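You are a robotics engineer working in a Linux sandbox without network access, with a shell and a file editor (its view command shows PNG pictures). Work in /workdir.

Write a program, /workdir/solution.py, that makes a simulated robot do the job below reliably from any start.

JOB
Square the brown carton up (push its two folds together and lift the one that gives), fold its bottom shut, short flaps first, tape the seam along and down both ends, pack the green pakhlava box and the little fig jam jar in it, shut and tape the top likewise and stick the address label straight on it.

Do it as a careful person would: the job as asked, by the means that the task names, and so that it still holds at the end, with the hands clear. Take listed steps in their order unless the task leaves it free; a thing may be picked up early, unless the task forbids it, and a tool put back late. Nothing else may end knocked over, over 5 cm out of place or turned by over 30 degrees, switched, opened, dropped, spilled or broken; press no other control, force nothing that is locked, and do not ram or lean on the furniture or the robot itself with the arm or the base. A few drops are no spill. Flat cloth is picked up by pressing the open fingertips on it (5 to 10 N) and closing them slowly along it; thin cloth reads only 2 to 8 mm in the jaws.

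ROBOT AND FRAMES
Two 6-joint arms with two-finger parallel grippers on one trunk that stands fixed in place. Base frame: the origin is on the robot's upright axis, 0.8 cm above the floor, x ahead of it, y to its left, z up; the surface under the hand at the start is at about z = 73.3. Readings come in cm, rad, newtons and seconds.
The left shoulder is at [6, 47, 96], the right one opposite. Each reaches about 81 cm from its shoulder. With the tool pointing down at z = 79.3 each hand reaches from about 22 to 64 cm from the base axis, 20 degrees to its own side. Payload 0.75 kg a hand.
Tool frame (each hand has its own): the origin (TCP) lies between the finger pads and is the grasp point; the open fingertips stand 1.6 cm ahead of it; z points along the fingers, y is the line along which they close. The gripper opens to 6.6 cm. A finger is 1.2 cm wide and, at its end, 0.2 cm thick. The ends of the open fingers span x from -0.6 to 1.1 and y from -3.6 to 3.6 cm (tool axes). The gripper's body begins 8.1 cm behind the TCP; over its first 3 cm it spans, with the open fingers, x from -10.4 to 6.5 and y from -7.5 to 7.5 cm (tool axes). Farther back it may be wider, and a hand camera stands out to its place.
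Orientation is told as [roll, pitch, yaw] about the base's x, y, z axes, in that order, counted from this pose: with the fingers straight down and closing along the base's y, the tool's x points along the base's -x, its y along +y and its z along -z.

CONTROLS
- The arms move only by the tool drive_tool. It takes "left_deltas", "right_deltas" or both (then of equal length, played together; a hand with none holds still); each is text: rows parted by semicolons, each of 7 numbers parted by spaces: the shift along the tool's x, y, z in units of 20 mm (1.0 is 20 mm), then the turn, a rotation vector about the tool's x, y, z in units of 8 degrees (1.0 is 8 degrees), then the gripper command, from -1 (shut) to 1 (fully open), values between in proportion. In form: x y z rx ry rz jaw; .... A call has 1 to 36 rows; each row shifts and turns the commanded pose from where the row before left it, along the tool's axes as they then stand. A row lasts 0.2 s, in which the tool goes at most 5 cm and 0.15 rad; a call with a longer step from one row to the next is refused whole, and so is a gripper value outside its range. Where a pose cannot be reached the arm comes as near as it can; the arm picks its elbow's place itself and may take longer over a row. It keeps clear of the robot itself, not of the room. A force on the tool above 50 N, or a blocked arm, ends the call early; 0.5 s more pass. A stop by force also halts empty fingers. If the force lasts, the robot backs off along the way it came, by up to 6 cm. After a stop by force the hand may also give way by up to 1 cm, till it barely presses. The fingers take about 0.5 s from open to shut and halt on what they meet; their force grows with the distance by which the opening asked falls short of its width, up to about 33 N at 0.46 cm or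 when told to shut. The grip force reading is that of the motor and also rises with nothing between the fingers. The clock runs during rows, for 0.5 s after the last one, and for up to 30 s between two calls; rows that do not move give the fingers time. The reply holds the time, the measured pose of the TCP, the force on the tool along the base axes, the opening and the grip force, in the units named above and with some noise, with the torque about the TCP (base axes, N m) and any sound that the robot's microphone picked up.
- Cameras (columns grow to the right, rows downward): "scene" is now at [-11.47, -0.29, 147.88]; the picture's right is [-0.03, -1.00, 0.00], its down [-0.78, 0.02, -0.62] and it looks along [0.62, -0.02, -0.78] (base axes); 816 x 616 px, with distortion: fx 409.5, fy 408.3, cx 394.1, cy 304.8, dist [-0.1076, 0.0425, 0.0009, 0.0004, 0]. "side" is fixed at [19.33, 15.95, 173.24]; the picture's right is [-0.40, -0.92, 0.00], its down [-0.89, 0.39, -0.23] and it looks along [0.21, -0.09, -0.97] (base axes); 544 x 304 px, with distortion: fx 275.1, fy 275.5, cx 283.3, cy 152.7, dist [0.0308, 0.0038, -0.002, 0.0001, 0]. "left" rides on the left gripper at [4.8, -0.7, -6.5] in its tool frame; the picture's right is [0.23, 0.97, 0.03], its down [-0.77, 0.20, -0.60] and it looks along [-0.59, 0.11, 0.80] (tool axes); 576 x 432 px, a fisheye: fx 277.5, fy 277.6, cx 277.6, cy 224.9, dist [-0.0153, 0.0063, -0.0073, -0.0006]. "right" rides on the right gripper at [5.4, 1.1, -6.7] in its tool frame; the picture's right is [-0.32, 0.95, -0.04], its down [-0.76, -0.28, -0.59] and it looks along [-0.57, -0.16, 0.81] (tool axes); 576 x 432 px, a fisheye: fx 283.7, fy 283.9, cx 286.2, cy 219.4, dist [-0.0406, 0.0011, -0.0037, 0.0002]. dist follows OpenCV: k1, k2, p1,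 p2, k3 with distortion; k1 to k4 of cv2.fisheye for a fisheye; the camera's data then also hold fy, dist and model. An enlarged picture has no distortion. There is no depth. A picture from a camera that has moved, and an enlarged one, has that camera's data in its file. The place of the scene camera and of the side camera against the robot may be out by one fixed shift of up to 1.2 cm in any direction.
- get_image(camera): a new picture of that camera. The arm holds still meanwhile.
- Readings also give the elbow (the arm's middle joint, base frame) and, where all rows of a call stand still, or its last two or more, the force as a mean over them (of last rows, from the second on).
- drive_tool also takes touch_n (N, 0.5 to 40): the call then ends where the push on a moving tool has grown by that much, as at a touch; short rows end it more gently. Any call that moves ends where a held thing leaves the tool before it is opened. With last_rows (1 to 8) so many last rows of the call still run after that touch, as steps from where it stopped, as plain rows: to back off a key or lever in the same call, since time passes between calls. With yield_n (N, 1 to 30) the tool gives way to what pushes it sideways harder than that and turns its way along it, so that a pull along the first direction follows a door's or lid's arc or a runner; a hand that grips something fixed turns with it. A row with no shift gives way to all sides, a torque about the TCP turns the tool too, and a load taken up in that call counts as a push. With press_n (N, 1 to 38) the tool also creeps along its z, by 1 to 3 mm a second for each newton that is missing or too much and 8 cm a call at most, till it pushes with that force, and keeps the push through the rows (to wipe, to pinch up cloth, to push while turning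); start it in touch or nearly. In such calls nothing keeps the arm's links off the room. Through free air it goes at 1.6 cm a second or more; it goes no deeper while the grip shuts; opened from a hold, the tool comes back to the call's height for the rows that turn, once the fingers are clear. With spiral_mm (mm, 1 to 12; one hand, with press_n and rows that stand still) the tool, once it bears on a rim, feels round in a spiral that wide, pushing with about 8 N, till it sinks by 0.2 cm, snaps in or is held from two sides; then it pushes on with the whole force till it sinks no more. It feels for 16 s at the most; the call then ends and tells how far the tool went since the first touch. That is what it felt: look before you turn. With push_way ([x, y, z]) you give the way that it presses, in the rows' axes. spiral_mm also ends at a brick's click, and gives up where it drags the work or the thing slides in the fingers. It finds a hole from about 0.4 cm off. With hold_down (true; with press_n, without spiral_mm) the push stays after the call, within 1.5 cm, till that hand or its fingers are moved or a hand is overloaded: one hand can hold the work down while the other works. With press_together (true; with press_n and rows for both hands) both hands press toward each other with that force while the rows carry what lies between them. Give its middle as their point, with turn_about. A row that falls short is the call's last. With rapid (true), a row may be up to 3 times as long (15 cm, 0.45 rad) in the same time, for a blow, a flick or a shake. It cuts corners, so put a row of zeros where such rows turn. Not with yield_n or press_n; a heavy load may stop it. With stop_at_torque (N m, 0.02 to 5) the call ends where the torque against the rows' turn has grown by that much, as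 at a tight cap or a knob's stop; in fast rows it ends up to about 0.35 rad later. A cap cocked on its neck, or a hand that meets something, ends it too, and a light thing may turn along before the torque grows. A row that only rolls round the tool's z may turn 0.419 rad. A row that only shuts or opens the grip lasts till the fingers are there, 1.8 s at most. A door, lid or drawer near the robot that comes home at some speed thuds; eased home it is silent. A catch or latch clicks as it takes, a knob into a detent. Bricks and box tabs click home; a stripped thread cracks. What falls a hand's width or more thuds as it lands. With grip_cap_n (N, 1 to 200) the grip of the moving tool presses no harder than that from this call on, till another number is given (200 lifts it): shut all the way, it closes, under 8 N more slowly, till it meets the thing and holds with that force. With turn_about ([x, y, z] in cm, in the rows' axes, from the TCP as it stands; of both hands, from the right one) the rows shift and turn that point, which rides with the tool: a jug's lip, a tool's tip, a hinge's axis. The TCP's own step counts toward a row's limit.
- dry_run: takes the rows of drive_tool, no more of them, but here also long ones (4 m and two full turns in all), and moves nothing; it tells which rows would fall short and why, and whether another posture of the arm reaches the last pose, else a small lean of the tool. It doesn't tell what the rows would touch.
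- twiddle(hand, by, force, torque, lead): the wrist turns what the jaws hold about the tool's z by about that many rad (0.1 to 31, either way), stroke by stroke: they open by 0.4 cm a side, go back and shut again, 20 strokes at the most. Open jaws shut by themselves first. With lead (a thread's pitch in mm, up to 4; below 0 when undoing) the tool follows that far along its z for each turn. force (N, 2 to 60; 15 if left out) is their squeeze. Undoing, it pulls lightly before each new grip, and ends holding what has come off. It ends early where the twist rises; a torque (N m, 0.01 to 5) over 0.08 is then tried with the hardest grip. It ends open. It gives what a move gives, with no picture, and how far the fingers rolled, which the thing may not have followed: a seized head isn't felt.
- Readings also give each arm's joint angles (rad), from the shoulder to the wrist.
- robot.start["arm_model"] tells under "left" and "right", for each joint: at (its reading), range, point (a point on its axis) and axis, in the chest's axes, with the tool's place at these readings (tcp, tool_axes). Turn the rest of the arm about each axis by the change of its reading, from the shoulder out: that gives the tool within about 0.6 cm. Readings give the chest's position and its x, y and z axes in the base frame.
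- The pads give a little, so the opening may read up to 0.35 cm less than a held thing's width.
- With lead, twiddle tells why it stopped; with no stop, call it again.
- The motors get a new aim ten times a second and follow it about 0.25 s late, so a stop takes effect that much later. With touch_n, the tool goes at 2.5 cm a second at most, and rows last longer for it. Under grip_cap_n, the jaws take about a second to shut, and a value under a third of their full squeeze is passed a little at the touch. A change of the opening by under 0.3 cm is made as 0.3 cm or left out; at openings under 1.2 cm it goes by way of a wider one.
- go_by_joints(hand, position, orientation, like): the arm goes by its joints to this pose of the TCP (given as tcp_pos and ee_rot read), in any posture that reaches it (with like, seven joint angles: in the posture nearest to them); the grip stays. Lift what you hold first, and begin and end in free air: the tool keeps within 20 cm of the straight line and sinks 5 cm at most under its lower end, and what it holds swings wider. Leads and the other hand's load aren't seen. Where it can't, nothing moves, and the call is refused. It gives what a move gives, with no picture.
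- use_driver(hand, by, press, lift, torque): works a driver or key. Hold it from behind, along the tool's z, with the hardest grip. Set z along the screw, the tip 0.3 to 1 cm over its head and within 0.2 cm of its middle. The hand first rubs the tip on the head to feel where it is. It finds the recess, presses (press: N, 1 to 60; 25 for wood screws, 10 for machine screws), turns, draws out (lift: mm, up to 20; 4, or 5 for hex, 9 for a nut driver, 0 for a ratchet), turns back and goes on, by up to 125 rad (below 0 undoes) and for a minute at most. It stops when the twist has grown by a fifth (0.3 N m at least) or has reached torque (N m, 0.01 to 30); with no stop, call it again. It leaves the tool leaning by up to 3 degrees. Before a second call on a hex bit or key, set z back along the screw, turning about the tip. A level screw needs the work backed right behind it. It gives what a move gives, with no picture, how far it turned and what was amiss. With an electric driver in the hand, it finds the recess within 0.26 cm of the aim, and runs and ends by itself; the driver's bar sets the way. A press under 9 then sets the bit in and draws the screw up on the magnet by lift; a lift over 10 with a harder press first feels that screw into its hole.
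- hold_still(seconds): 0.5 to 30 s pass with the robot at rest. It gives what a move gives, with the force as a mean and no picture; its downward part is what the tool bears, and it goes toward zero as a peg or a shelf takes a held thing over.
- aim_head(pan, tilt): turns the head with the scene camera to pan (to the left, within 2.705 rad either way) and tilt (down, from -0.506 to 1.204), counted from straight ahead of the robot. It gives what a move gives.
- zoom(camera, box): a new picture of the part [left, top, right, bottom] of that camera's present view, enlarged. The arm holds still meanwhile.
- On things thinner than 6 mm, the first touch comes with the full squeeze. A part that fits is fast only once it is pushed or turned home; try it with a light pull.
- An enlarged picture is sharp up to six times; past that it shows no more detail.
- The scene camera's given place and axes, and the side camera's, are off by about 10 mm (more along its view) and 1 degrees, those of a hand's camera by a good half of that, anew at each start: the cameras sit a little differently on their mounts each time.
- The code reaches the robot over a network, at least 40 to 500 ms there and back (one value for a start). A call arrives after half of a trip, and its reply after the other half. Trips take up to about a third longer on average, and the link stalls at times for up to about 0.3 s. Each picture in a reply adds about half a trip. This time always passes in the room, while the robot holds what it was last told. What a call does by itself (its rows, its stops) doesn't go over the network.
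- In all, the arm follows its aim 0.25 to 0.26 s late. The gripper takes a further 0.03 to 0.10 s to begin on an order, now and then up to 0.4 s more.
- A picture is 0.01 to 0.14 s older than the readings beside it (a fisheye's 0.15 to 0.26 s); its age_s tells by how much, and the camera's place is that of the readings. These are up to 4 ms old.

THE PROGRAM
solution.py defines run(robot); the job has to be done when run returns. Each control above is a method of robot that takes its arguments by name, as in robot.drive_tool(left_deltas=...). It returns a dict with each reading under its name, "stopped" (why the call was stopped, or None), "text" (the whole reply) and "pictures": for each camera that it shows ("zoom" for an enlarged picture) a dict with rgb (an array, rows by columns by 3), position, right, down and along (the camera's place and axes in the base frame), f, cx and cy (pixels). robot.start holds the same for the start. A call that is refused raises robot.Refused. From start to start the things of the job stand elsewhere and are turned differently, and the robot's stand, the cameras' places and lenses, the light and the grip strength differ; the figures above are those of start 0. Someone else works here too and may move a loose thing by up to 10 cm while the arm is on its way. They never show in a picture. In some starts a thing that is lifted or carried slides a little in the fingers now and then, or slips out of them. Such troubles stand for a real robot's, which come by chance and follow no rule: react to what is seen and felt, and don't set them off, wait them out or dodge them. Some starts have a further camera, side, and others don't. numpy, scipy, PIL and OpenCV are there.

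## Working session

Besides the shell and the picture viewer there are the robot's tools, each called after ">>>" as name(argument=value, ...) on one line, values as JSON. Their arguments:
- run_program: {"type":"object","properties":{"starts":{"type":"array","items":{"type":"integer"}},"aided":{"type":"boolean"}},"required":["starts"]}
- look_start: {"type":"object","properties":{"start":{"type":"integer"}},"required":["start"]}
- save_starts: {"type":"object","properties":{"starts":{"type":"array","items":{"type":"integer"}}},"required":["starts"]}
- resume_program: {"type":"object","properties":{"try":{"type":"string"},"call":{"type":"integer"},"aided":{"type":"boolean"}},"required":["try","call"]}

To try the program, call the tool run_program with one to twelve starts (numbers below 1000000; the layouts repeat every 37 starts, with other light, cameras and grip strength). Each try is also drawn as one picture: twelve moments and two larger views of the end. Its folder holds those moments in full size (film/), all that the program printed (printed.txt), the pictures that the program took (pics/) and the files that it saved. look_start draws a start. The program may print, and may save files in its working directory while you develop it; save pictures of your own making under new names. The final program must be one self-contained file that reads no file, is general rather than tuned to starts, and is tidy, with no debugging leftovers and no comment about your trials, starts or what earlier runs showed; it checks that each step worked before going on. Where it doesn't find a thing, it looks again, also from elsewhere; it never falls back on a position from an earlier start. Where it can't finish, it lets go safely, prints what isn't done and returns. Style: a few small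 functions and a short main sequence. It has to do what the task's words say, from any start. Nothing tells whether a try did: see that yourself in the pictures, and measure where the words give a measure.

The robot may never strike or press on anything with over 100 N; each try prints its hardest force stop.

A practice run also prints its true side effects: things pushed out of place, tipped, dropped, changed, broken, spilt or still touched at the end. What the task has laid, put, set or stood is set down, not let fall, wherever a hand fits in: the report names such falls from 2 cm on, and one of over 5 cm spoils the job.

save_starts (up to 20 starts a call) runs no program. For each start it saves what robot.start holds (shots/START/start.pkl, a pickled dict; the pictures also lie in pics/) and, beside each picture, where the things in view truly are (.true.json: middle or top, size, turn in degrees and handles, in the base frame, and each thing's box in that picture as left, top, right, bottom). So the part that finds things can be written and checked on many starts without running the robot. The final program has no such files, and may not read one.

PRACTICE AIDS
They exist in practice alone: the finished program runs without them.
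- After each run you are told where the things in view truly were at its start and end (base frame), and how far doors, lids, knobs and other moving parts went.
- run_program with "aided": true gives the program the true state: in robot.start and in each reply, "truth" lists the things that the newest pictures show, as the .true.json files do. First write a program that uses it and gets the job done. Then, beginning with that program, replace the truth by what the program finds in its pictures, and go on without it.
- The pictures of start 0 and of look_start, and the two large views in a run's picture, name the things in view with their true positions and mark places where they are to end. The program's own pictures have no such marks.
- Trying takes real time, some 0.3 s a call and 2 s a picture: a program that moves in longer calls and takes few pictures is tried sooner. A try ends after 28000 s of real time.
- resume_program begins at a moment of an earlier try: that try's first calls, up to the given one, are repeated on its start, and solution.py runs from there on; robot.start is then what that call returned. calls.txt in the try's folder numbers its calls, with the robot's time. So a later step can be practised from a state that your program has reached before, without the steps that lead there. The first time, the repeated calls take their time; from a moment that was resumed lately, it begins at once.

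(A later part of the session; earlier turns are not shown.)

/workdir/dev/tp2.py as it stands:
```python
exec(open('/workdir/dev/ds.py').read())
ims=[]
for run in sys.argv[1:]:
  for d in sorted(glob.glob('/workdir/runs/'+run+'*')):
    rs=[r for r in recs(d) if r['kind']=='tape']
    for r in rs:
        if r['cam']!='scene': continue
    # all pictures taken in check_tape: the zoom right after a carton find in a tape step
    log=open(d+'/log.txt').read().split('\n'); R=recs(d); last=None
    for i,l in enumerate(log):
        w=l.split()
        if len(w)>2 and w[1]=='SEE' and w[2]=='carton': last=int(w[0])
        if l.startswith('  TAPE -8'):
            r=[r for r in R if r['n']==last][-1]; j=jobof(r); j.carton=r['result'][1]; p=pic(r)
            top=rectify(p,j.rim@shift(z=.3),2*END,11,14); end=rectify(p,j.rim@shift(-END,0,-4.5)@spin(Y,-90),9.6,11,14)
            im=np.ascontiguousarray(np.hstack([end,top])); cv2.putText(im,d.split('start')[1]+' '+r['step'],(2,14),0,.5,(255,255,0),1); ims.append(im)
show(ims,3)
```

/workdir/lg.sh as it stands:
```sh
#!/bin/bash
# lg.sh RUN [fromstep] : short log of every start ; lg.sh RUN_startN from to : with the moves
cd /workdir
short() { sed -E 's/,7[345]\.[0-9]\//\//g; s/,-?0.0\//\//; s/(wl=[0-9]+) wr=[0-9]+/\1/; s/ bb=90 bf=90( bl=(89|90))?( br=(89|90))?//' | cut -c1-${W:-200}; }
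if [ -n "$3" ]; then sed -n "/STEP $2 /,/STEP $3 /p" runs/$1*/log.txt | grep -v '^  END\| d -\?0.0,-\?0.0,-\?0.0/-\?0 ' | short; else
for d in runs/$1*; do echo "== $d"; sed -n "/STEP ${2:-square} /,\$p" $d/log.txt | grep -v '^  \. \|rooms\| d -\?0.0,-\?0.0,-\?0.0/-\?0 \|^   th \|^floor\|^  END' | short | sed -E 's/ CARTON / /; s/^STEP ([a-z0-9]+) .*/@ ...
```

```bash
cd /workdir && W=150 ./lg.sh 114_start76 ttape label | head -120; python3 dev/tp2.py 114
```

```text
STEP ttape 336 t=880
  337 SEE carton s q1.37 38.8,-9.7/-54 d -0.1,0.0/0 v 90 err 0.3,-0.4/-0.6 tb=50 tf=51 tl=87 tr=87 wl=90
  . 339 travel:396 r e=0.0,-0.1,-0.1 r0 F=7,0,-2 w4.8
  . 340 travel:396 r e=-0.0,-0.1,-0.2 r0 F=8,0,-4 w5.5
  . 342 take_gun:1322 r e=0.1,-0.1,0.1 r0 F=-5,0,4 w5.5
  . 343 grip:425 r e=0.4,-0.2,0.1 r1 F=-2,0,1 w2.2
  . 344 travel:396 r e=-0.1,0.1,-0.3 r1 F=8,-2,-9 w2.2
  . 346 travel:396 l e=0.2,0.1,-0.2 r0 F=-0,0,4 w6.6 r e=0.1,0.2,0.1 r0 F=2,1,-9 w2.2
  . 347 travel:396 l e=0.2,0.1,-0.2 r0 F=1,0,3 w6.6 r e=0.0,0.3,0.0 r1 F=1,1,-9 w2.2
  348 SEE carton s q1.28 38.7,-9.5/-54 d -0.2,0.0/-0 v 90 err 0.2,-0.2/-0.8 tb=50 tf=51 tl=87 tr=87 wl=90
  gun: grip -2.5,-1.8,1.5 dip 41 true 0.3,-0.3,-0.2
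  . 350 travel:396 l e=0.0,0.1,-0.6 r0 F=4,-10,-3 w6.6 r e=-0.0,0.2,0.0 r1 F=-6,-4,-6 w2.2
  gun: grip -2.8,-1.8,1.1 dip 40 true -0.1,-0.3,-0.3
  . 352 travel:396 l e=0.0,0.1,-0.6 r0 F=3,-10,-3 w6.6 r e=-0.1,0.1,0.1 r1 F=-6,-5,-6 w2.2
  . 353 lay_tape:1378 l e=0.1,0.7,0.1 r2 F=-7,11,29 w6.5
  . 354 roll:1364 l e=0.2,0.8,0.0 r2 F=-9,14,28 w6.5 r e=-0.3,0.1,-0.4 r1 F=12,2,-5 w2.2
    roller 12.2,-0.4,-4.4 q 27,6,105,15,31,-18
  . 355 roll:1364 l e=0.1,0.7,0.1 r2 F=-10,15,29 w6.5 r e=-0.7,0.9,-0.2 r2 F=5,-2,-10 w2.3 heard: rip, rip
    roller 10.7,-0.3,-1.3 q 28,5,101,13,36,-14
  . 356 roll:1364 l e=0.1,0.6,0.1 r1 F=-5,8,27 w6.5 r e=-0.4,0.3,-0.4 r0 F=-3,-7,2 w2.5 heard: rip
    roller 3.2,-0.2,0.9 q 56,7,94,-32,48,29
  . 357 lay_tape:1383 l e=0.4,0.8,-0.3 r1 F=-9,12,24 w5.3
  . 358 roll:1364 l e=0.5,0.6,-0.3 r1 F=-8,11,23 w5.3 r e=-0.9,0.7,-0.2 r3 F=1,-10,1 w2.4 heard: snap, rip
    roller -12.6,0.1,-0.5 q 92,49,50,-67,87,39
  . 359 roll:1364 l e=0.5,0.6,-0.2 r1 F=-6,8,22 w5.3 r e=0.2,-0.2,0.2 r2 F=-1,-4,0 w2.3 heard: rip
    roller -12.6,-0.2,-2.0 q 95,56,50,-74,88,39
  . 360 roll:1364 l e=0.5,0.7,-0.3 r2 F=0,4,22 w5.3 r e=0.5,-0.6,-0.0 r2 F=-2,-7,-1 w2.4 heard: rip, snap, rip
    roller -11.9,-0.5,-4.0 q 95,58,50,-73,88,39
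  . 361 roll:1364 l e=0.5,0.7,-0.3 r2 F=-5,8,24 w5.3 r e=1.3,-0.8,-0.0 r2 F=-1,17,-6 w2.4 heard: rip, snap
    roller -11.1,0.1,-3.9 q 86,48,50,-58,84,41
  . 362 roll:1364 l e=0.5,0.7,-0.3 r1 F=-6,8,22 w5.3 r e=-0.1,-0.1,-0.2 r1 F=5,13,-1 w2.4
    roller -0.3,-0.1,7.4 q 65,11,77,-37,65,29
  . 363 lay_tape:1393 l e=0.0,0.2,-0.1 r0 F=8,-7,-3 w5.0
  . 364 travel:396 r e=-0.3,-0.2,-0.2 r1 F=-0,0,-1 w2.3
  . 365 set_down:1334 r e=-0.0,-0.1,-0.0 r0 F=1,-0,2 w2.2
  . 366 grip:425 r e=0.0,-0.2,-0.0 r1 F=2,-1,4 w5.0
  . 367 rise:1009 r e=-0.0,-0.1,-0.3 r0 F=6,2,-4 w5.0
  368 SEE gun s q1.24 50.9,-37.1/-0 d 0.1,0.1/1 v 100,100 err -0.1,-0.1/-0.2 
  . 369 travel:396 l e=-0.0,0.1,-0.0 r0 F=5,-3,3 w5.0
  370 SEE carton s q1.45 38.6,-9.3/-53 d -0.3,0.1/1 v 90 err 0.2,-0.4/-0.1 tb=90 tf=90 tl=90 tr=90 wr=90
  . 372 travel:396 r e=-0.1,-0.0,0.1 r1 F=-5,1,3 w6.6
  TAPE -8 0.01 1,1,3 False
RETRY the tape does not cover the seam
  . 373 rise:1009 l e=-0.1,0.2,0.0 r0 F=1,-0,-4 w5.0
  . 374 rise:1009 r e=-0.1,0.0,-0.1 r0 F=7,-0,-4 w6.6
  375 SEE carton s q1.42 38.5,-9.2/-54 d -0.0,0.0/-1 v 90 err 0.2,-0.3/-0.6 tb=90 tf=90 tl=90 tr=90 wl=90
  376 SEE gun s q0.76 34.1,-41.7/175 d -16.8,-4.6/176 v 100,100 err -16.9,-4.7/-4.6 
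  . 378 travel:396 r e=0.0,0.1,0.0 r0 F=1,-0,-6 w5.4
  . 380 take_gun:1322 r e=-0.0,0.1,0.1 r0 F=-6,-2,3 w5.4
  . 381 grip:425 r e=0.0,-0.0,0.1 r0 F=-3,-1,2 w2.2
  . 382 travel:396 r e=-0.2,0.0,-0.3 r1 F=8,3,-8 w2.2
  383 SEE carton s q1.44 38.5,-9.3/-53 d 0.0,-0.1/1 v 90 err 0.1,-0.4/0.1 tb=90 tf=90 tl=90 tr=90 wr=90
  . 384 travel:396 l e=-0.1,0.2,-0.0 r0 F=-4,7,2 w6.6 r e=-0.1,0.1,0.0 r1 F=3,1,-9 w2.2
  385 SEE carton s q1.19 38.5,-9.1/-54 d -0.1,0.1/-1 v 90 err 0.2,-0.2/-0.6 tb=90 tf=90 tl=90 tr=90 wl=90
  gun: grip -2.5,-1.8,1.4 dip 42 true 0.6,-0.3,-0.1
  . 387 travel:396 l e=-0.1,0.3,-0.4 r0 F=4,-9,-2 w6.6 r e=-0.1,0.2,0.1 r1 F=-6,-6,-7 w2.2
  gun: grip -3.0,-1.8,1.0 dip 41 true -0.1,-0.3,-0.3
  . 389 travel:396 l e=-0.1,0.3,-0.4 r0 F=3,-10,-2 w6.6 r e=-0.2,0.1,0.1 r1 F=-6,-4,-7 w2.2
  . 390 lay_tape:1378 l e=0.2,0.9,0.1 r2 F=-9,12,29 w6.5
  . 391 roll:1364 l e=0.2,0.9,0.1 r2 F=-10,14,29 w6.5 r e=-0.4,-0.0,-0.3 r1 F=12,2,-5 w2.2
    roller 12.3,-0.4,-4.3 q 28,6,105,14,30,-17
  . 392 roll:1364 l e=0.2,0.9,0.1 r2 F=-9,15,29 w6.5 r e=-0.7,0.8,-0.2 r2 F=6,-2,-10 w2.3 heard: rip, rip
    roller 10.9,-0.3,-1.3 q 29,5,101,12,36,-13
  . 393 roll:1364 l e=0.2,0.9,0.1 r2 F=-6,10,26 w6.5 r e=-0.5,0.4,-0.4 r0 F=-3,-7,0 w2.4 heard: rip
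    roller 3.1,-0.3,0.9 q 57,7,94,-33,48,30
  . 394 lay_tape:1383 l e=0.2,0.8,-0.2 r1 F=-9,12,23 w5.2
  . 395 roll:1364 l e=0.3,0.6,-0.3 r1 F=-9,12,22 w5.2 r e=-0.8,0.7,-0.5 r3 F=2,-14,-1 w2.4 heard: snap
    roller -12.4,0.1,-0.9 q 92,50,50,-68,86,39
  . 396 roll:1364 l e=0.4,0.5,-0.2 r1 F=-6,8,22 w5.2 r e=0.8,-0.4,-0.0 r2 F=-0,-3,-1 w2.3
    roller -11.8,-0.1,-2.1 q 95,57,50,-75,88,38
  . 397 roll:1364 l e=0.3,0.6,-0.3 r2 F=-2,4,20 w5.2 r e=1.2,-0.9,-0.3 r3 F=-1,-10,0 w2.4
    roller -11.0,-0.4,-4.1 q 94,58,50,-74,88,39
  . 398 roll:1364 l e=0.3,0.6,-0.3 r2 F=-6,8,22 w5.2 r e=1.5,-1.0,0.0 r3 F=0,16,-6 w2.4
    roller -10.7,0.0,-3.9 q 86,48,50,-58,84,41
  . 399 roll:1364 l e=0.3,0.6,-0.3 r2 F=-3,5,21 w5.2 r e=1.3,-0.9,0.2 r3 F=-0,19,-6 w2.4
    roller -10.8,0.2,-3.7 q 83,45,50,-53,82,41
  . 400 roll:1364 l e=0.3,0.6,-0.3 r2 F=0,3,20 w5.2 r e=0.4,-0.9,0.1 r3 F=-2,20,-1 w2.4
    roller -11.0,-0.6,-3.7 q 81,36,62,-49,74,44
  . 401 roll:1364 l e=0.3,0.6,-0.3 r1 F=-7,10,22 w5.2 r e=-0.5,0.1,-0.2 r1 F=0,6,-8 w2.3
    roller -22.8,-0.4,-2.6 q 84,39,51,-39,73,48
  . 402 roll:1364 l e=0.3,0.6,-0.3 r1 F=-7,10,22 w5.2 r e=-0.2,-0.0,-0.5 r0 F=3,18,-2 w2.3
    roller -25.3,-0.2,-0.9 q 80,31,61,-32,62,51
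  . 403 roll:1364 l e=0.3,0.6,-0.3 r1 F=-6,10,22 w5.2 r e=-0.2,0.0,-0.3 r1 F=5,13,-1 w2.3
    roller -0.4,-0.2,7.4 q 65,12,76,-37,66,30
  . 404 lay_tape:1393 l e=-0.0,0.1,-0.1 r0 F=7,-6,-5 w5.0
  . 405 travel:396 r e=-0.5,-0.1,-0.2 r1 F=1,1,0 w2.3
  . 406 set_down:1334 r e=-0.1,-0.1,0.0 r0 F=1,-0,2 w2.2
  . 407 grip:425 r e=-0.2,-0.1,-0.1 r0 F=-3,-0,2 w5.0
  . 408 rise:1009 r e=-0.1,0.1,-0.1 r0 F=7,2,-3 w5.0
  409 SEE gun s q1.23 51.2,-37.2/1 d 0.4,-0.0/2 v 100,100 err 0.0,-0.1/-0.1 
  . 410 travel:396 l e=0.1,0.1,-0.1 r0 F=5,-3,4 w5.0
  411 SEE carton s q1.46 38.6,-9.4/-52 d 0.3,-0.1/1 v 90 err 0.2,-0.5/0.6 tb=90 tf=90 tl=90 tr=90 wr=90
  . 413 travel:396 r e=-0.1,-0.3,-0.1 r1 F=-6,-0,2 w6.6
  TAPE -8 0.01 1,2,3 False
RETRY the tape does not cover the seam
  . 414 rise:1009 l e=-0.1,0.0,0.1 r0 F=2,-1,-4 w5.0
  . 415 rise:1009 r e=-0.3,-0.0,-0.1 r1 F=8,0,-4 w6.6
  417 SEE gun s q0.77 34.7,-42.1/176 d -16.6,-4.7/176 v 100,100 err -16.5,-5.0/-4.5 
  . 419 travel:396 r e=-0.3,-0.0,-0.0 r1 F=-0,-0,-5 w5.4
  . 421 take_gun:1322 r e=-0.4,-0.1,0.1 r0 F=-4,-1,4 w5.4
  . 422 grip:425 r e=-0.1,-0.2,0.1 r1 F=-0,0,1 w2.2
  . 423 travel:396 r e=-0.4,-0.1,-0.4 r1 F=9,4,-9 w2.2
  424 SEE carton s q1.45 38.7,-9.4/-52 d 0.0,0.1/-0 v 90 err 0.3,-0.5/0.6 tb=90 tf=90 tl=90 tr=90 wr=90
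  . 425 travel:396 l e=-0.1,0.3,-0.0 r0 F=-4,6,2 w6.6 r e=-0.0,0.1,-0.2 r1 F=2,0,-8 w2.2
  426 SEE carton s q1.20 38.7,-9.2/-53 d -0.2,0.1/-1 v 90 err 0.2,-0.3/-0.3 tb=90 tf=90 tl=90 tr=90 wl=90
  gun: grip -2.5,-1.8,1.4 dip 42 true 0.8,-0.3,-0.0
  . 428 travel:396 l e=-0.0,0.2,-0.2 r0 F=4,-10,-3 w6.6 r e=-0.1,0.2,-0.1 r1 F=-6,-5,-6 w2.2
  gun: grip -3.4,-1.8,1.0 dip 41 true -0.1,-0.3,-0.3
  . 430 travel:396 l e=-0.0,0.2,-0.2 r0 F=3,-10,-3 w6.6 r e=0.1,0.2,0.0 r1 F=-7,-5,-7 w2.2
  . 431 lay_tape:1378 l e=-0.0,0.9,0.1 r2 F=-8,12,29 w6.6
  . 432 roll:1364 l e=-0.1,0.8,0.1 r2 F=-10,15,29 w6.6 r e=-0.4,-0.0,-0.3 r1 F=13,2,-4 w2.2
    roller 12.3,0.2,-4.4 q 28,8,102,13,32,-16
  . 433 roll:1364 l e=-0.0,0.9,0.1 r2 F=-11,19,29 w6.6 r e=-0.8,0.8,-0.5 r2 F=6,-2,-10 w2.3 heard: rip
    roller 10.8,0.3,-1.5 q 29,6,98,12,37,-13
  . 434 roll:1364 l e=0.0,0.8,0.1 r2 F=-7,10,27 w6.6 r e=-0.4,0.5,-0.6 r1 F=-3,-7,0 w2.4 heard: rip, rip
    roller 3.0,0.5,0.8 q 56,9,90,-32,49,28
  . 435 lay_tape:1383 l e=0.2,0.8,-0.3 r1 F=-10,11,23 w5.3
  . 436 roll:1364 l e=0.3,0.8,-0.3 r1 F=-9,13,22 w5.3 r e=-0.9,0.9,-0.6 r2 F=1,-6,2 w2.4 heard: snap, rip, snap
    roller -12.3,0.8,-1.0 q 91,50,48,-67,85,38
  . 437 roll:1364 l e=0.3,0.7,-0.2 r1 F=-6,7,21 w5.2 r e=1.3,-0.4,-0.2 r3 F=0,-6,-1 w2.3
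```

View /workdir/m.png

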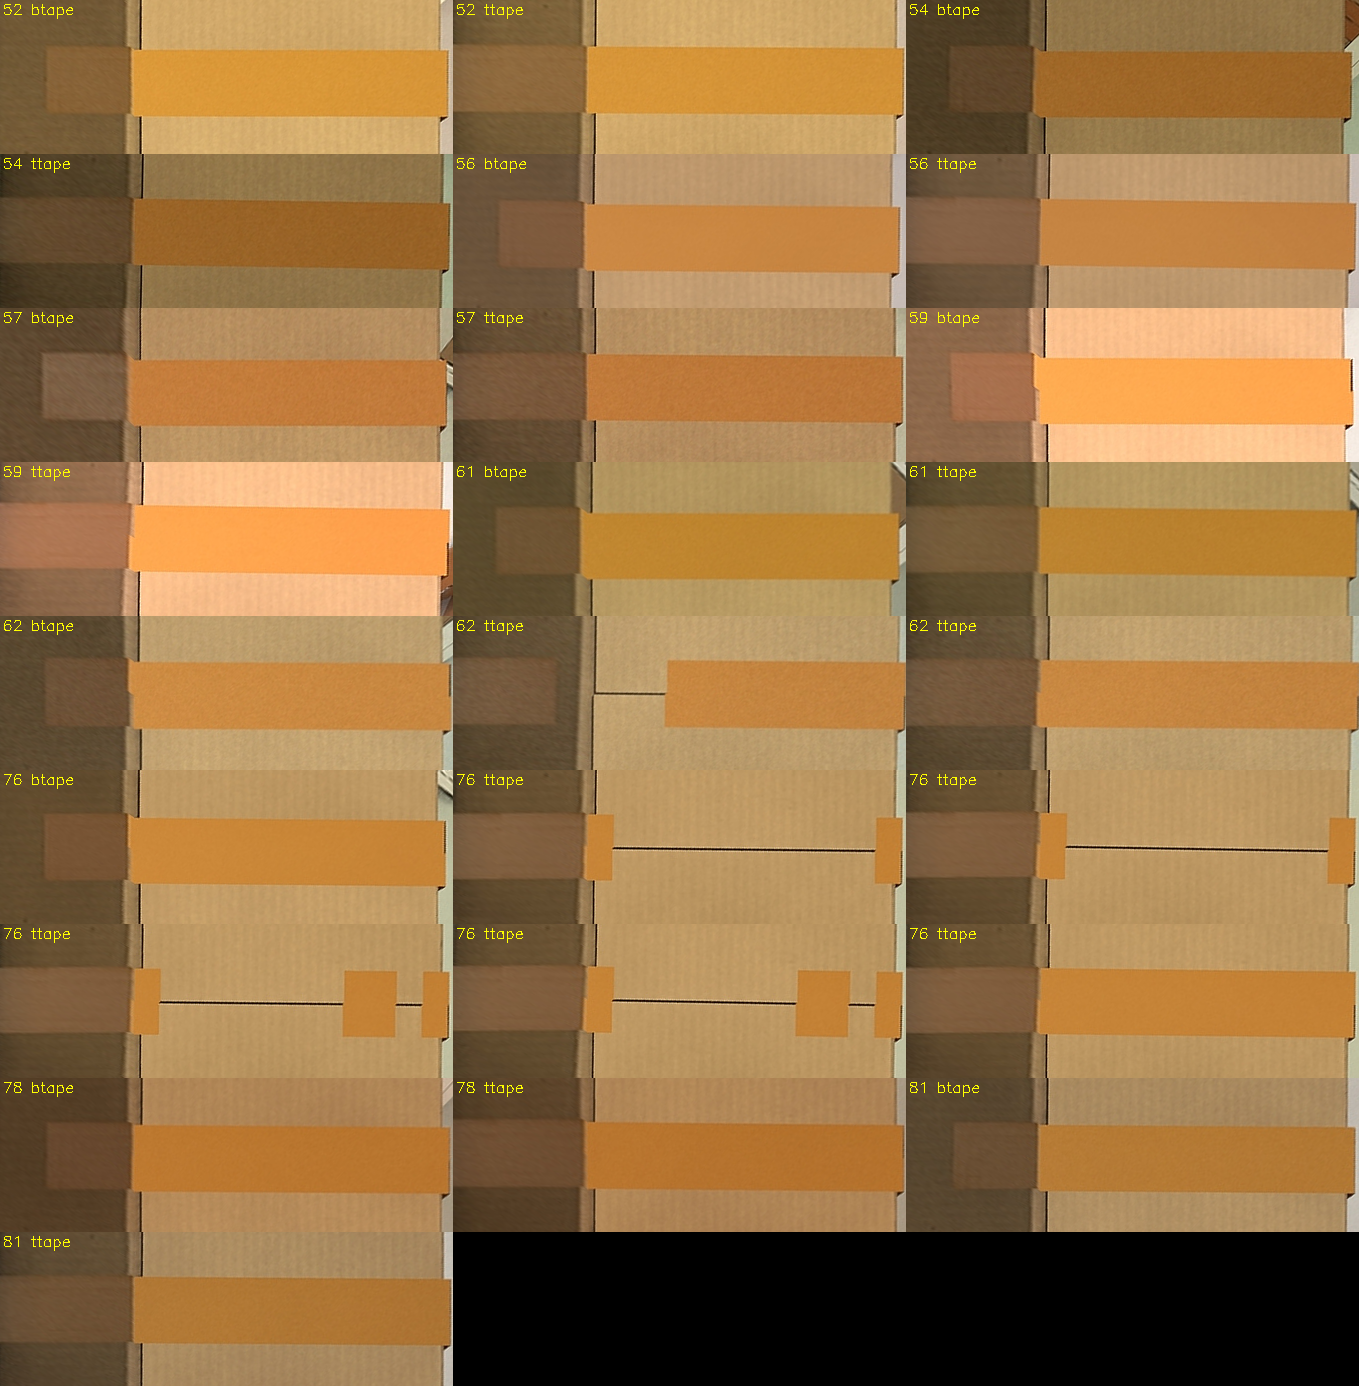

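```bash
cd /workdir && W=150 ./lg.sh 114_start76 ttape label | tail -n +121 | grep -E "roll|TAPE|RETRY|gun:" ; echo ------; W=150 ./lg.sh 114_start76 btape t2 | grep -E "roll|TAPE|RETRY|gun:"; echo -----;  W=150 ./lg.sh 114_start62 ttape label | grep -E "roll|TAPE|RETRY|gun:"
```

```text
    roller -11.5,0.8,-2.6 q 94,58,48,-75,87,37
  . 438 roll:1364 l e=0.3,0.7,-0.2 r1 F=1,3,21 w5.2 r e=1.0,-0.7,-0.2 r3 F=-4,-4,0 w2.3
    roller -11.3,0.3,-4.3 q 94,59,49,-74,87,38
  . 439 roll:1364 l e=0.3,0.7,-0.3 r2 F=-6,8,22 w5.3 r e=1.5,-0.8,-0.5 r4 F=-0,8,-9 w2.3
    roller -10.7,0.7,-4.5 q 86,49,49,-58,83,40
  . 440 roll:1364 l e=0.2,0.7,-0.3 r2 F=-5,7,21 w5.3 r e=1.4,-0.8,-0.1 r3 F=0,22,-5 w2.3
    roller -11.0,0.9,-4.2 q 83,46,49,-53,81,40
  . 441 roll:1364 l e=0.3,0.7,-0.3 r2 F=0,4,22 w5.3 r e=0.5,-0.8,0.0 r3 F=-2,20,-1 w2.3
    roller -11.2,0.3,-4.0 q 81,38,59,-49,75,43
  . 442 roll:1364 l e=0.3,0.7,-0.3 r1 F=-9,11,21 w5.3 r e=-0.1,0.3,-0.3 r1 F=0,4,-8 w2.2
    roller -22.7,0.8,-2.8 q 83,40,49,-39,72,47
  . 443 roll:1364 l e=0.3,0.7,-0.3 r1 F=-9,10,20 w5.3 r e=0.1,0.2,-0.6 r1 F=4,19,-2 w2.2
    roller -25.2,0.8,-1.2 q 79,33,57,-31,64,49
  . 444 roll:1364 l e=0.4,0.7,-0.2 r1 F=-8,10,21 w5.3 r e=0.1,0.3,-0.5 r1 F=6,14,0 w2.2
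    roller -0.4,0.8,7.0 q 64,14,72,-36,67,27
  TAPE -8 0.00 1,2,2 False
RETRY the tape does not cover the seam
  . 462 take_gun:1322 r e=-0.4,-0.2,-0.1 r1 F=-7,-0,4 w5.4
  gun: grip -2.5,-1.8,1.4 dip 44 true 0.8,-0.3,0.0
  gun: grip -3.3,-1.8,0.8 dip 42 true -0.1,-0.3,-0.3
  . 478 roll:1364 l e=0.1,0.6,0.1 r1 F=-9,14,28 w6.6 r e=-0.2,0.0,-0.4 r1 F=11,2,-5 w2.2 heard: rip
    roller 12.3,-1.2,-4.4 q 27,5,106,17,29,-21
  . 479 roll:1364 l e=0.0,0.6,0.1 r1 F=-9,14,28 w6.6 r e=-0.7,0.9,-0.3 r2 F=6,-2,-10 w2.4 heard: rip
    roller 10.7,-1.0,-1.3 q 28,4,102,15,35,-17
  . 480 roll:1364 l e=0.2,0.6,0.1 r1 F=-6,7,27 w6.6 r e=-0.3,0.4,-0.2 r1 F=-4,-7,-1 w2.4 heard: rip
    roller 2.9,-0.9,1.0 q 56,6,95,-33,46,30
  . 482 roll:1364 l e=0.3,0.4,-0.3 r1 F=-9,11,24 w5.2 r e=-0.8,0.7,-0.1 r3 F=0,-6,1 w2.4 heard: snap
    roller -12.6,-0.6,-0.6 q 93,49,50,-68,86,39
  . 483 roll:1364 l e=0.4,0.4,-0.3 r2 F=-6,8,22 w5.2 r e=1.2,-0.6,0.3 r3 F=1,-3,-1 w2.3
    roller -11.6,-0.6,-1.9 q 95,56,51,-75,88,38
  . 484 roll:1364 l e=0.3,0.4,-0.3 r2 F=-2,3,20 w5.2 r e=0.9,-0.8,0.1 r3 F=-4,2,0 w2.3
    roller -11.3,-1.3,-3.6 q 95,58,50,-74,89,39
  . 485 roll:1364 l e=0.3,0.4,-0.3 r1 F=0,3,21 w5.2 r e=1.6,-1.0,0.0 r3 F=-1,11,-7 w2.4
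    roller -10.7,-0.8,-3.7 q 87,47,51,-59,84,40
  . 486 roll:1364 l e=0.3,0.4,-0.3 r1 F=0,5,22 w5.2 r e=1.0,-1.0,-0.1 r3 F=-1,20,-4 w2.4
    roller -10.9,-1.1,-3.9 q 84,42,56,-54,80,43
  . 487 roll:1364 l e=0.2,0.4,-0.3 r2 F=-5,6,21 w5.2 r e=0.5,-0.9,0.0 r3 F=-2,19,-4 w2.4
    roller -11.2,-1.4,-3.7 q 82,34,66,-50,72,46
  . 488 roll:1364 l e=0.4,0.4,-0.3 r1 F=-4,8,21 w5.2 r e=-0.2,0.1,-0.0 r1 F=-1,-11,-4 w2.3
    roller -22.6,-0.9,-2.3 q 84,37,54,-40,71,49
  . 489 roll:1364 l e=0.4,0.4,-0.3 r1 F=-4,8,20 w5.2 r e=0.0,-0.1,-0.1 r0 F=3,17,-2 w2.3
    roller -25.1,-0.9,-0.4 q 80,28,64,-33,61,52
  . 490 roll:1364 l e=0.4,0.4,-0.3 r1 F=-4,6,20 w5.2 r e=-0.0,-0.0,-0.1 r1 F=5,12,-1 w2.3
    roller -0.3,-0.9,7.6 q 65,10,78,-37,64,29
  TAPE -8 0.01 1,2,3 False
RETRY the tape does not cover the seam
  . 508 take_gun:1322 r e=0.1,-0.0,0.2 r0 F=-6,-1,3 w5.6
  gun: grip -2.5,-1.8,1.5 dip 41 true 0.5,-0.3,-0.2
  gun: grip -3.3,-1.8,1.3 dip 40 true -0.5,-0.4,-0.2
  . 519 roll:1364 l e=-0.3,0.6,0.1 r1 F=-8,13,26 w6.6 r e=-0.3,0.1,-0.4 r1 F=12,2,-6 w2.2
    roller 12.1,-0.4,-4.4 q 27,7,103,16,32,-20
  . 520 roll:1364 l e=-0.3,0.6,0.2 r1 F=-9,15,28 w6.6 r e=-0.7,0.9,-0.4 r2 F=5,-2,-10 w2.3 heard: rip, rip
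    roller 10.6,-0.2,-1.4 q 29,5,99,13,37,-15
  . 521 roll:1364 l e=-0.3,0.6,0.0 r1 F=-8,11,26 w6.6 r e=-0.3,0.4,-0.1 r1 F=-2,-7,1 w2.2 heard: rip, rip
    roller 2.8,0.0,1.2 q 56,7,93,-31,49,28
  . 523 roll:1364 l e=0.2,0.5,-0.2 r1 F=-10,11,21 w5.2 r e=-1.5,0.9,-0.3 r5 F=-1,-1,-2 w2.3 heard: rip, rip, rip, rip
    roller -13.6,-0.1,-0.8 q 93,49,50,-67,86,41
  . 524 roll:1364 l e=0.2,0.5,-0.3 r1 F=-5,6,20 w5.2 r e=0.5,-0.4,-0.0 r2 F=-1,-6,-1 w2.3 heard: rip
    roller -12.3,-0.2,-2.0 q 96,56,51,-75,89,38
  . 525 roll:1364 l e=0.2,0.5,-0.3 r2 F=-4,6,20 w5.2 r e=0.8,-1.0,0.1 r3 F=-4,-6,0 w2.4 heard: rip
    roller -11.2,-0.8,-3.4 q 95,57,51,-73,89,38
  . 526 roll:1364 l e=0.2,0.5,-0.3 r1 F=-2,6,21 w5.3 r e=2.0,-1.1,0.1 r3 F=0,18,-6 w2.4 heard: snap, rip, snap
    roller -10.4,0.3,-3.5 q 86,47,51,-58,84,40
  . 527 roll:1364 l e=0.2,0.5,-0.3 r1 F=-4,8,22 w5.3 r e=-0.0,0.0,-0.3 r1 F=5,12,1 w2.2
    roller -0.5,-0.0,7.6 q 65,12,75,-35,66,27
  TAPE -8 0.22 5,-12,-53 True
  TAPE 0 0.23 5,-13,-53 True
  TAPE 8 0.23 5,-14,-56 True
  TAPE -11 0.26 20,14,19 True
  TAPE -11 0.28 22,17,23 True
  TAPE 11 0.25 8,-8,-26 True
  TAPE 11 0.24 9,-6,-22 True
------
  . 167 take_gun:1322 r e=0.2,0.1,0.2 r0 F=-6,-1,3 w5.5
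  gun: grip -2.4,-1.8,1.5 dip 41 true 0.2,-0.3,-0.3
  gun: grip -3.1,-1.8,1.4 dip 39 true -0.5,-0.4,-0.1
  . 179 roll:1364 l e=-0.5,0.5,-0.1 r1 F=-7,10,28 w6.5 r e=-0.3,0.1,-0.3 r1 F=13,2,-2 w2.2
    roller 12.1,-0.3,-4.4 q 25,6,90,16,48,-22
  . 180 roll:1364 l e=-0.5,0.4,-0.1 r1 F=-7,10,26 w6.5 r e=-0.8,1.0,-0.3 r2 F=7,-2,-9 w2.3 heard: rip, rip
    roller 10.5,-0.2,-1.3 q 26,5,85,15,54,-18
  . 181 roll:1364 l e=-0.4,0.4,-0.1 r1 F=-5,5,26 w6.5 r e=-0.5,0.4,-0.3 r1 F=-3,-7,-1 w2.2 heard: rip, rip, rip
    roller 2.7,-0.2,0.9 q 54,5,81,-23,59,14
  . 183 roll:1364 l e=-0.2,0.2,-0.5 r1 F=-9,11,19 w5.2 r e=-0.8,0.5,-0.2 r2 F=2,-11,0 w2.3 heard: rip, rip, rip, rip
    roller -12.2,0.1,-0.4 q 93,42,51,-68,90,30
  . 184 roll:1364 l e=-0.1,0.1,-0.5 r1 F=-1,3,19 w5.2 r e=0.4,-0.1,0.3 r2 F=-2,2,-1 w2.2 heard: rip
    roller -12.6,0.2,-1.9 q 97,50,50,-76,92,30
  . 185 roll:1364 l e=-0.2,0.1,-0.5 r1 F=3,1,18 w5.2 r e=0.4,-0.4,0.1 r2 F=-5,1,0 w2.3 heard: rip
    roller -12.4,-0.3,-4.0 q 96,51,51,-74,92,31
  . 186 roll:1364 l e=-0.2,0.1,-0.5 r2 F=-3,4,18 w5.3 r e=1.1,-0.7,-0.0 r2 F=-2,16,-4 w2.3 heard: snap
    roller -11.5,-0.0,-4.0 q 87,40,51,-57,87,32
  . 187 roll:1364 l e=-0.2,0.1,-0.5 r1 F=-5,8,20 w5.3 r e=-0.1,0.1,-0.5 r0 F=6,13,3 w2.3
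    roller -0.5,-0.0,7.1 q 63,11,62,-30,75,15
  TAPE -8 0.23 5,-13,-55 True
  TAPE 0 0.22 5,-13,-55 True
  TAPE 8 0.21 3,-15,-58 True
  TAPE -11 0.26 17,8,7 True
  TAPE -11 0.29 20,12,13 True
  TAPE 11 0.25 9,-8,-30 True
  TAPE 11 0.24 8,-8,-28 True
-----
  . 324 take_gun:1322 r e=0.1,-0.1,0.2 r0 F=-7,1,4 w5.4
  gun: grip -3.2,-1.8,1.0 dip 76 true 0.1,0.1,-0.5
  gun: grip -3.1,-1.8,1.4 dip 75 true 0.2,0.1,-0.1
  . 335 roll:1364 l e=-0.0,0.6,-0.0 r2 F=-6,10,31 w6.5 r e=-0.2,-0.2,-0.0 r1 F=11,-3,-9 w2.2 heard: rip
    roller 12.5,-0.3,-4.1 q 16,6,130,-36,-35,28
  . 336 roll:1364 l e=-0.0,0.6,-0.0 r2 F=-8,10,31 w6.5 r e=-0.4,1.0,0.1 r2 F=6,-3,-10 w2.3 heard: rip
    roller 10.9,0.2,-1.0 q 17,2,128,-42,-30,36
  . 337 roll:1364 l e=0.0,0.6,-0.0 r2 F=-4,9,26 w6.5 r e=-0.9,0.8,-0.7 r2 F=-3,-5,4 w2.6 heard: rip, rip
    roller 2.7,-0.6,0.7 q 48,-3,128,39,-23,-48
  . 339 roll:1364 l e=0.3,0.6,-0.5 r1 F=-12,16,22 w5.2 r e=-1.0,0.5,-0.9 r5 F=0,-9,2 w2.5 heard: rip, rip, rip, rip
    roller -12.7,-0.5,-2.0 q 88,34,93,82,-64,-108
  . 340 roll:1364 l e=0.4,0.5,-0.4 r1 F=-2,6,20 w5.2 r e=0.4,-0.4,0.0 r1 F=-1,15,-11 w2.3 heard: snap, rip
    roller -12.3,-0.1,-2.5 q 90,46,83,80,-71,-120
  . 341 roll:1364 l e=0.4,0.5,-0.4 r1 F=-1,5,19 w5.2 r e=0.1,-0.3,0.5 r1 F=-3,4,4 w2.3
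    roller -12.3,-0.1,-3.7 q 90,48,84,79,-72,-118
  . 342 roll:1364 l e=0.4,0.5,-0.4 r1 F=-6,8,20 w5.2 r e=0.2,-0.4,0.1 r2 F=-2,13,-8 w2.3 heard: snap, rip
    roller -11.8,-0.1,-4.1 q 85,31,99,78,-61,-96
  . 343 roll:1364 l e=0.4,0.5,-0.4 r1 F=-9,12,21 w5.2 r e=-0.3,0.1,-0.4 r1 F=4,8,-5 w2.3 heard: snap
    roller -0.5,-0.3,7.0 q 58,-6,119,78,-28,-89
  TAPE -8 0.02 2,2,3 False
RETRY the tape does not cover the seam
  . 362 take_gun:1322 r e=0.1,-0.1,0.2 r1 F=-7,2,3 w5.6
  gun: grip -3.0,-1.8,1.1 dip 66 true 0.3,0.0,-0.4
  gun: grip -3.0,-1.8,1.4 dip 65 true 0.2,0.2,-0.1
  . 374 roll:1364 l e=0.2,0.9,-0.2 r2 F=-8,13,31 w6.6 r e=-0.1,-0.1,-0.1 r0 F=12,-2,-6 w2.2 heard: rip
    roller 12.5,-0.2,-4.2 q 17,5,123,-62,-23,53
  . 375 roll:1364 l e=0.2,0.9,-0.2 r2 F=-10,17,31 w6.6 r e=-0.6,1.1,0.0 r2 F=7,-5,-11 w2.3 heard: rip
    roller 10.8,0.3,-1.1 q 18,2,121,-74,-22,67
  . 376 roll:1364 l e=0.1,0.8,-0.2 r2 F=-7,8,29 w6.6 r e=-0.6,0.7,-0.3 r2 F=-3,-5,3 w2.4 heard: rip, rip
    roller 2.8,-0.2,1.0 q 48,-4,121,-99,14,90
  . 378 roll:1364 l e=0.4,0.7,-0.3 r1 F=-13,16,23 w5.2 r e=-0.9,0.6,-0.6 r4 F=0,-10,2 w2.4 heard: rip, rip, rip, rip, rip
    roller -12.6,-0.1,-1.2 q 89,36,86,-88,68,62
  . 379 roll:1364 l e=0.4,0.6,-0.4 r1 F=-3,7,21 w5.2 r e=0.4,-0.4,-0.3 r2 F=-1,15,-10 w2.2 heard: rip
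    roller -12.2,-0.2,-2.5 q 91,49,75,-90,76,52
  . 380 roll:1364 l e=0.4,0.5,-0.4 r2 F=-8,9,21 w5.2 r e=0.0,-0.3,0.0 r2 F=-5,4,1 w2.2 heard: rip
    roller -12.1,-0.3,-3.6 q 92,51,75,-91,76,53
  . 381 roll:1364 l e=0.5,0.5,-0.4 r1 F=-4,7,20 w5.2 r e=0.3,-0.5,-0.1 r2 F=-2,13,-8 w2.2 heard: snap, rip, snap, rip
    roller -11.7,-0.4,-4.0 q 86,31,93,-87,62,72
  . 382 roll:1364 l e=0.4,0.5,-0.4 r1 F=-6,10,20 w5.2 r e=-0.3,0.0,-0.4 r0 F=5,9,-5 w2.2 heard: snap
    roller -0.4,-0.3,7.3 q 59,-5,111,-70,29,59
  TAPE -8 0.27 6,-14,-47 True
  TAPE 0 0.25 5,-16,-47 True
  TAPE 8 0.24 4,-16,-49 True
  TAPE -11 0.22 15,9,8 True
  TAPE -11 0.24 17,10,12 True
  TAPE 11 0.23 7,-8,-24 True
  TAPE 11 0.21 7,-8,-22 True
```

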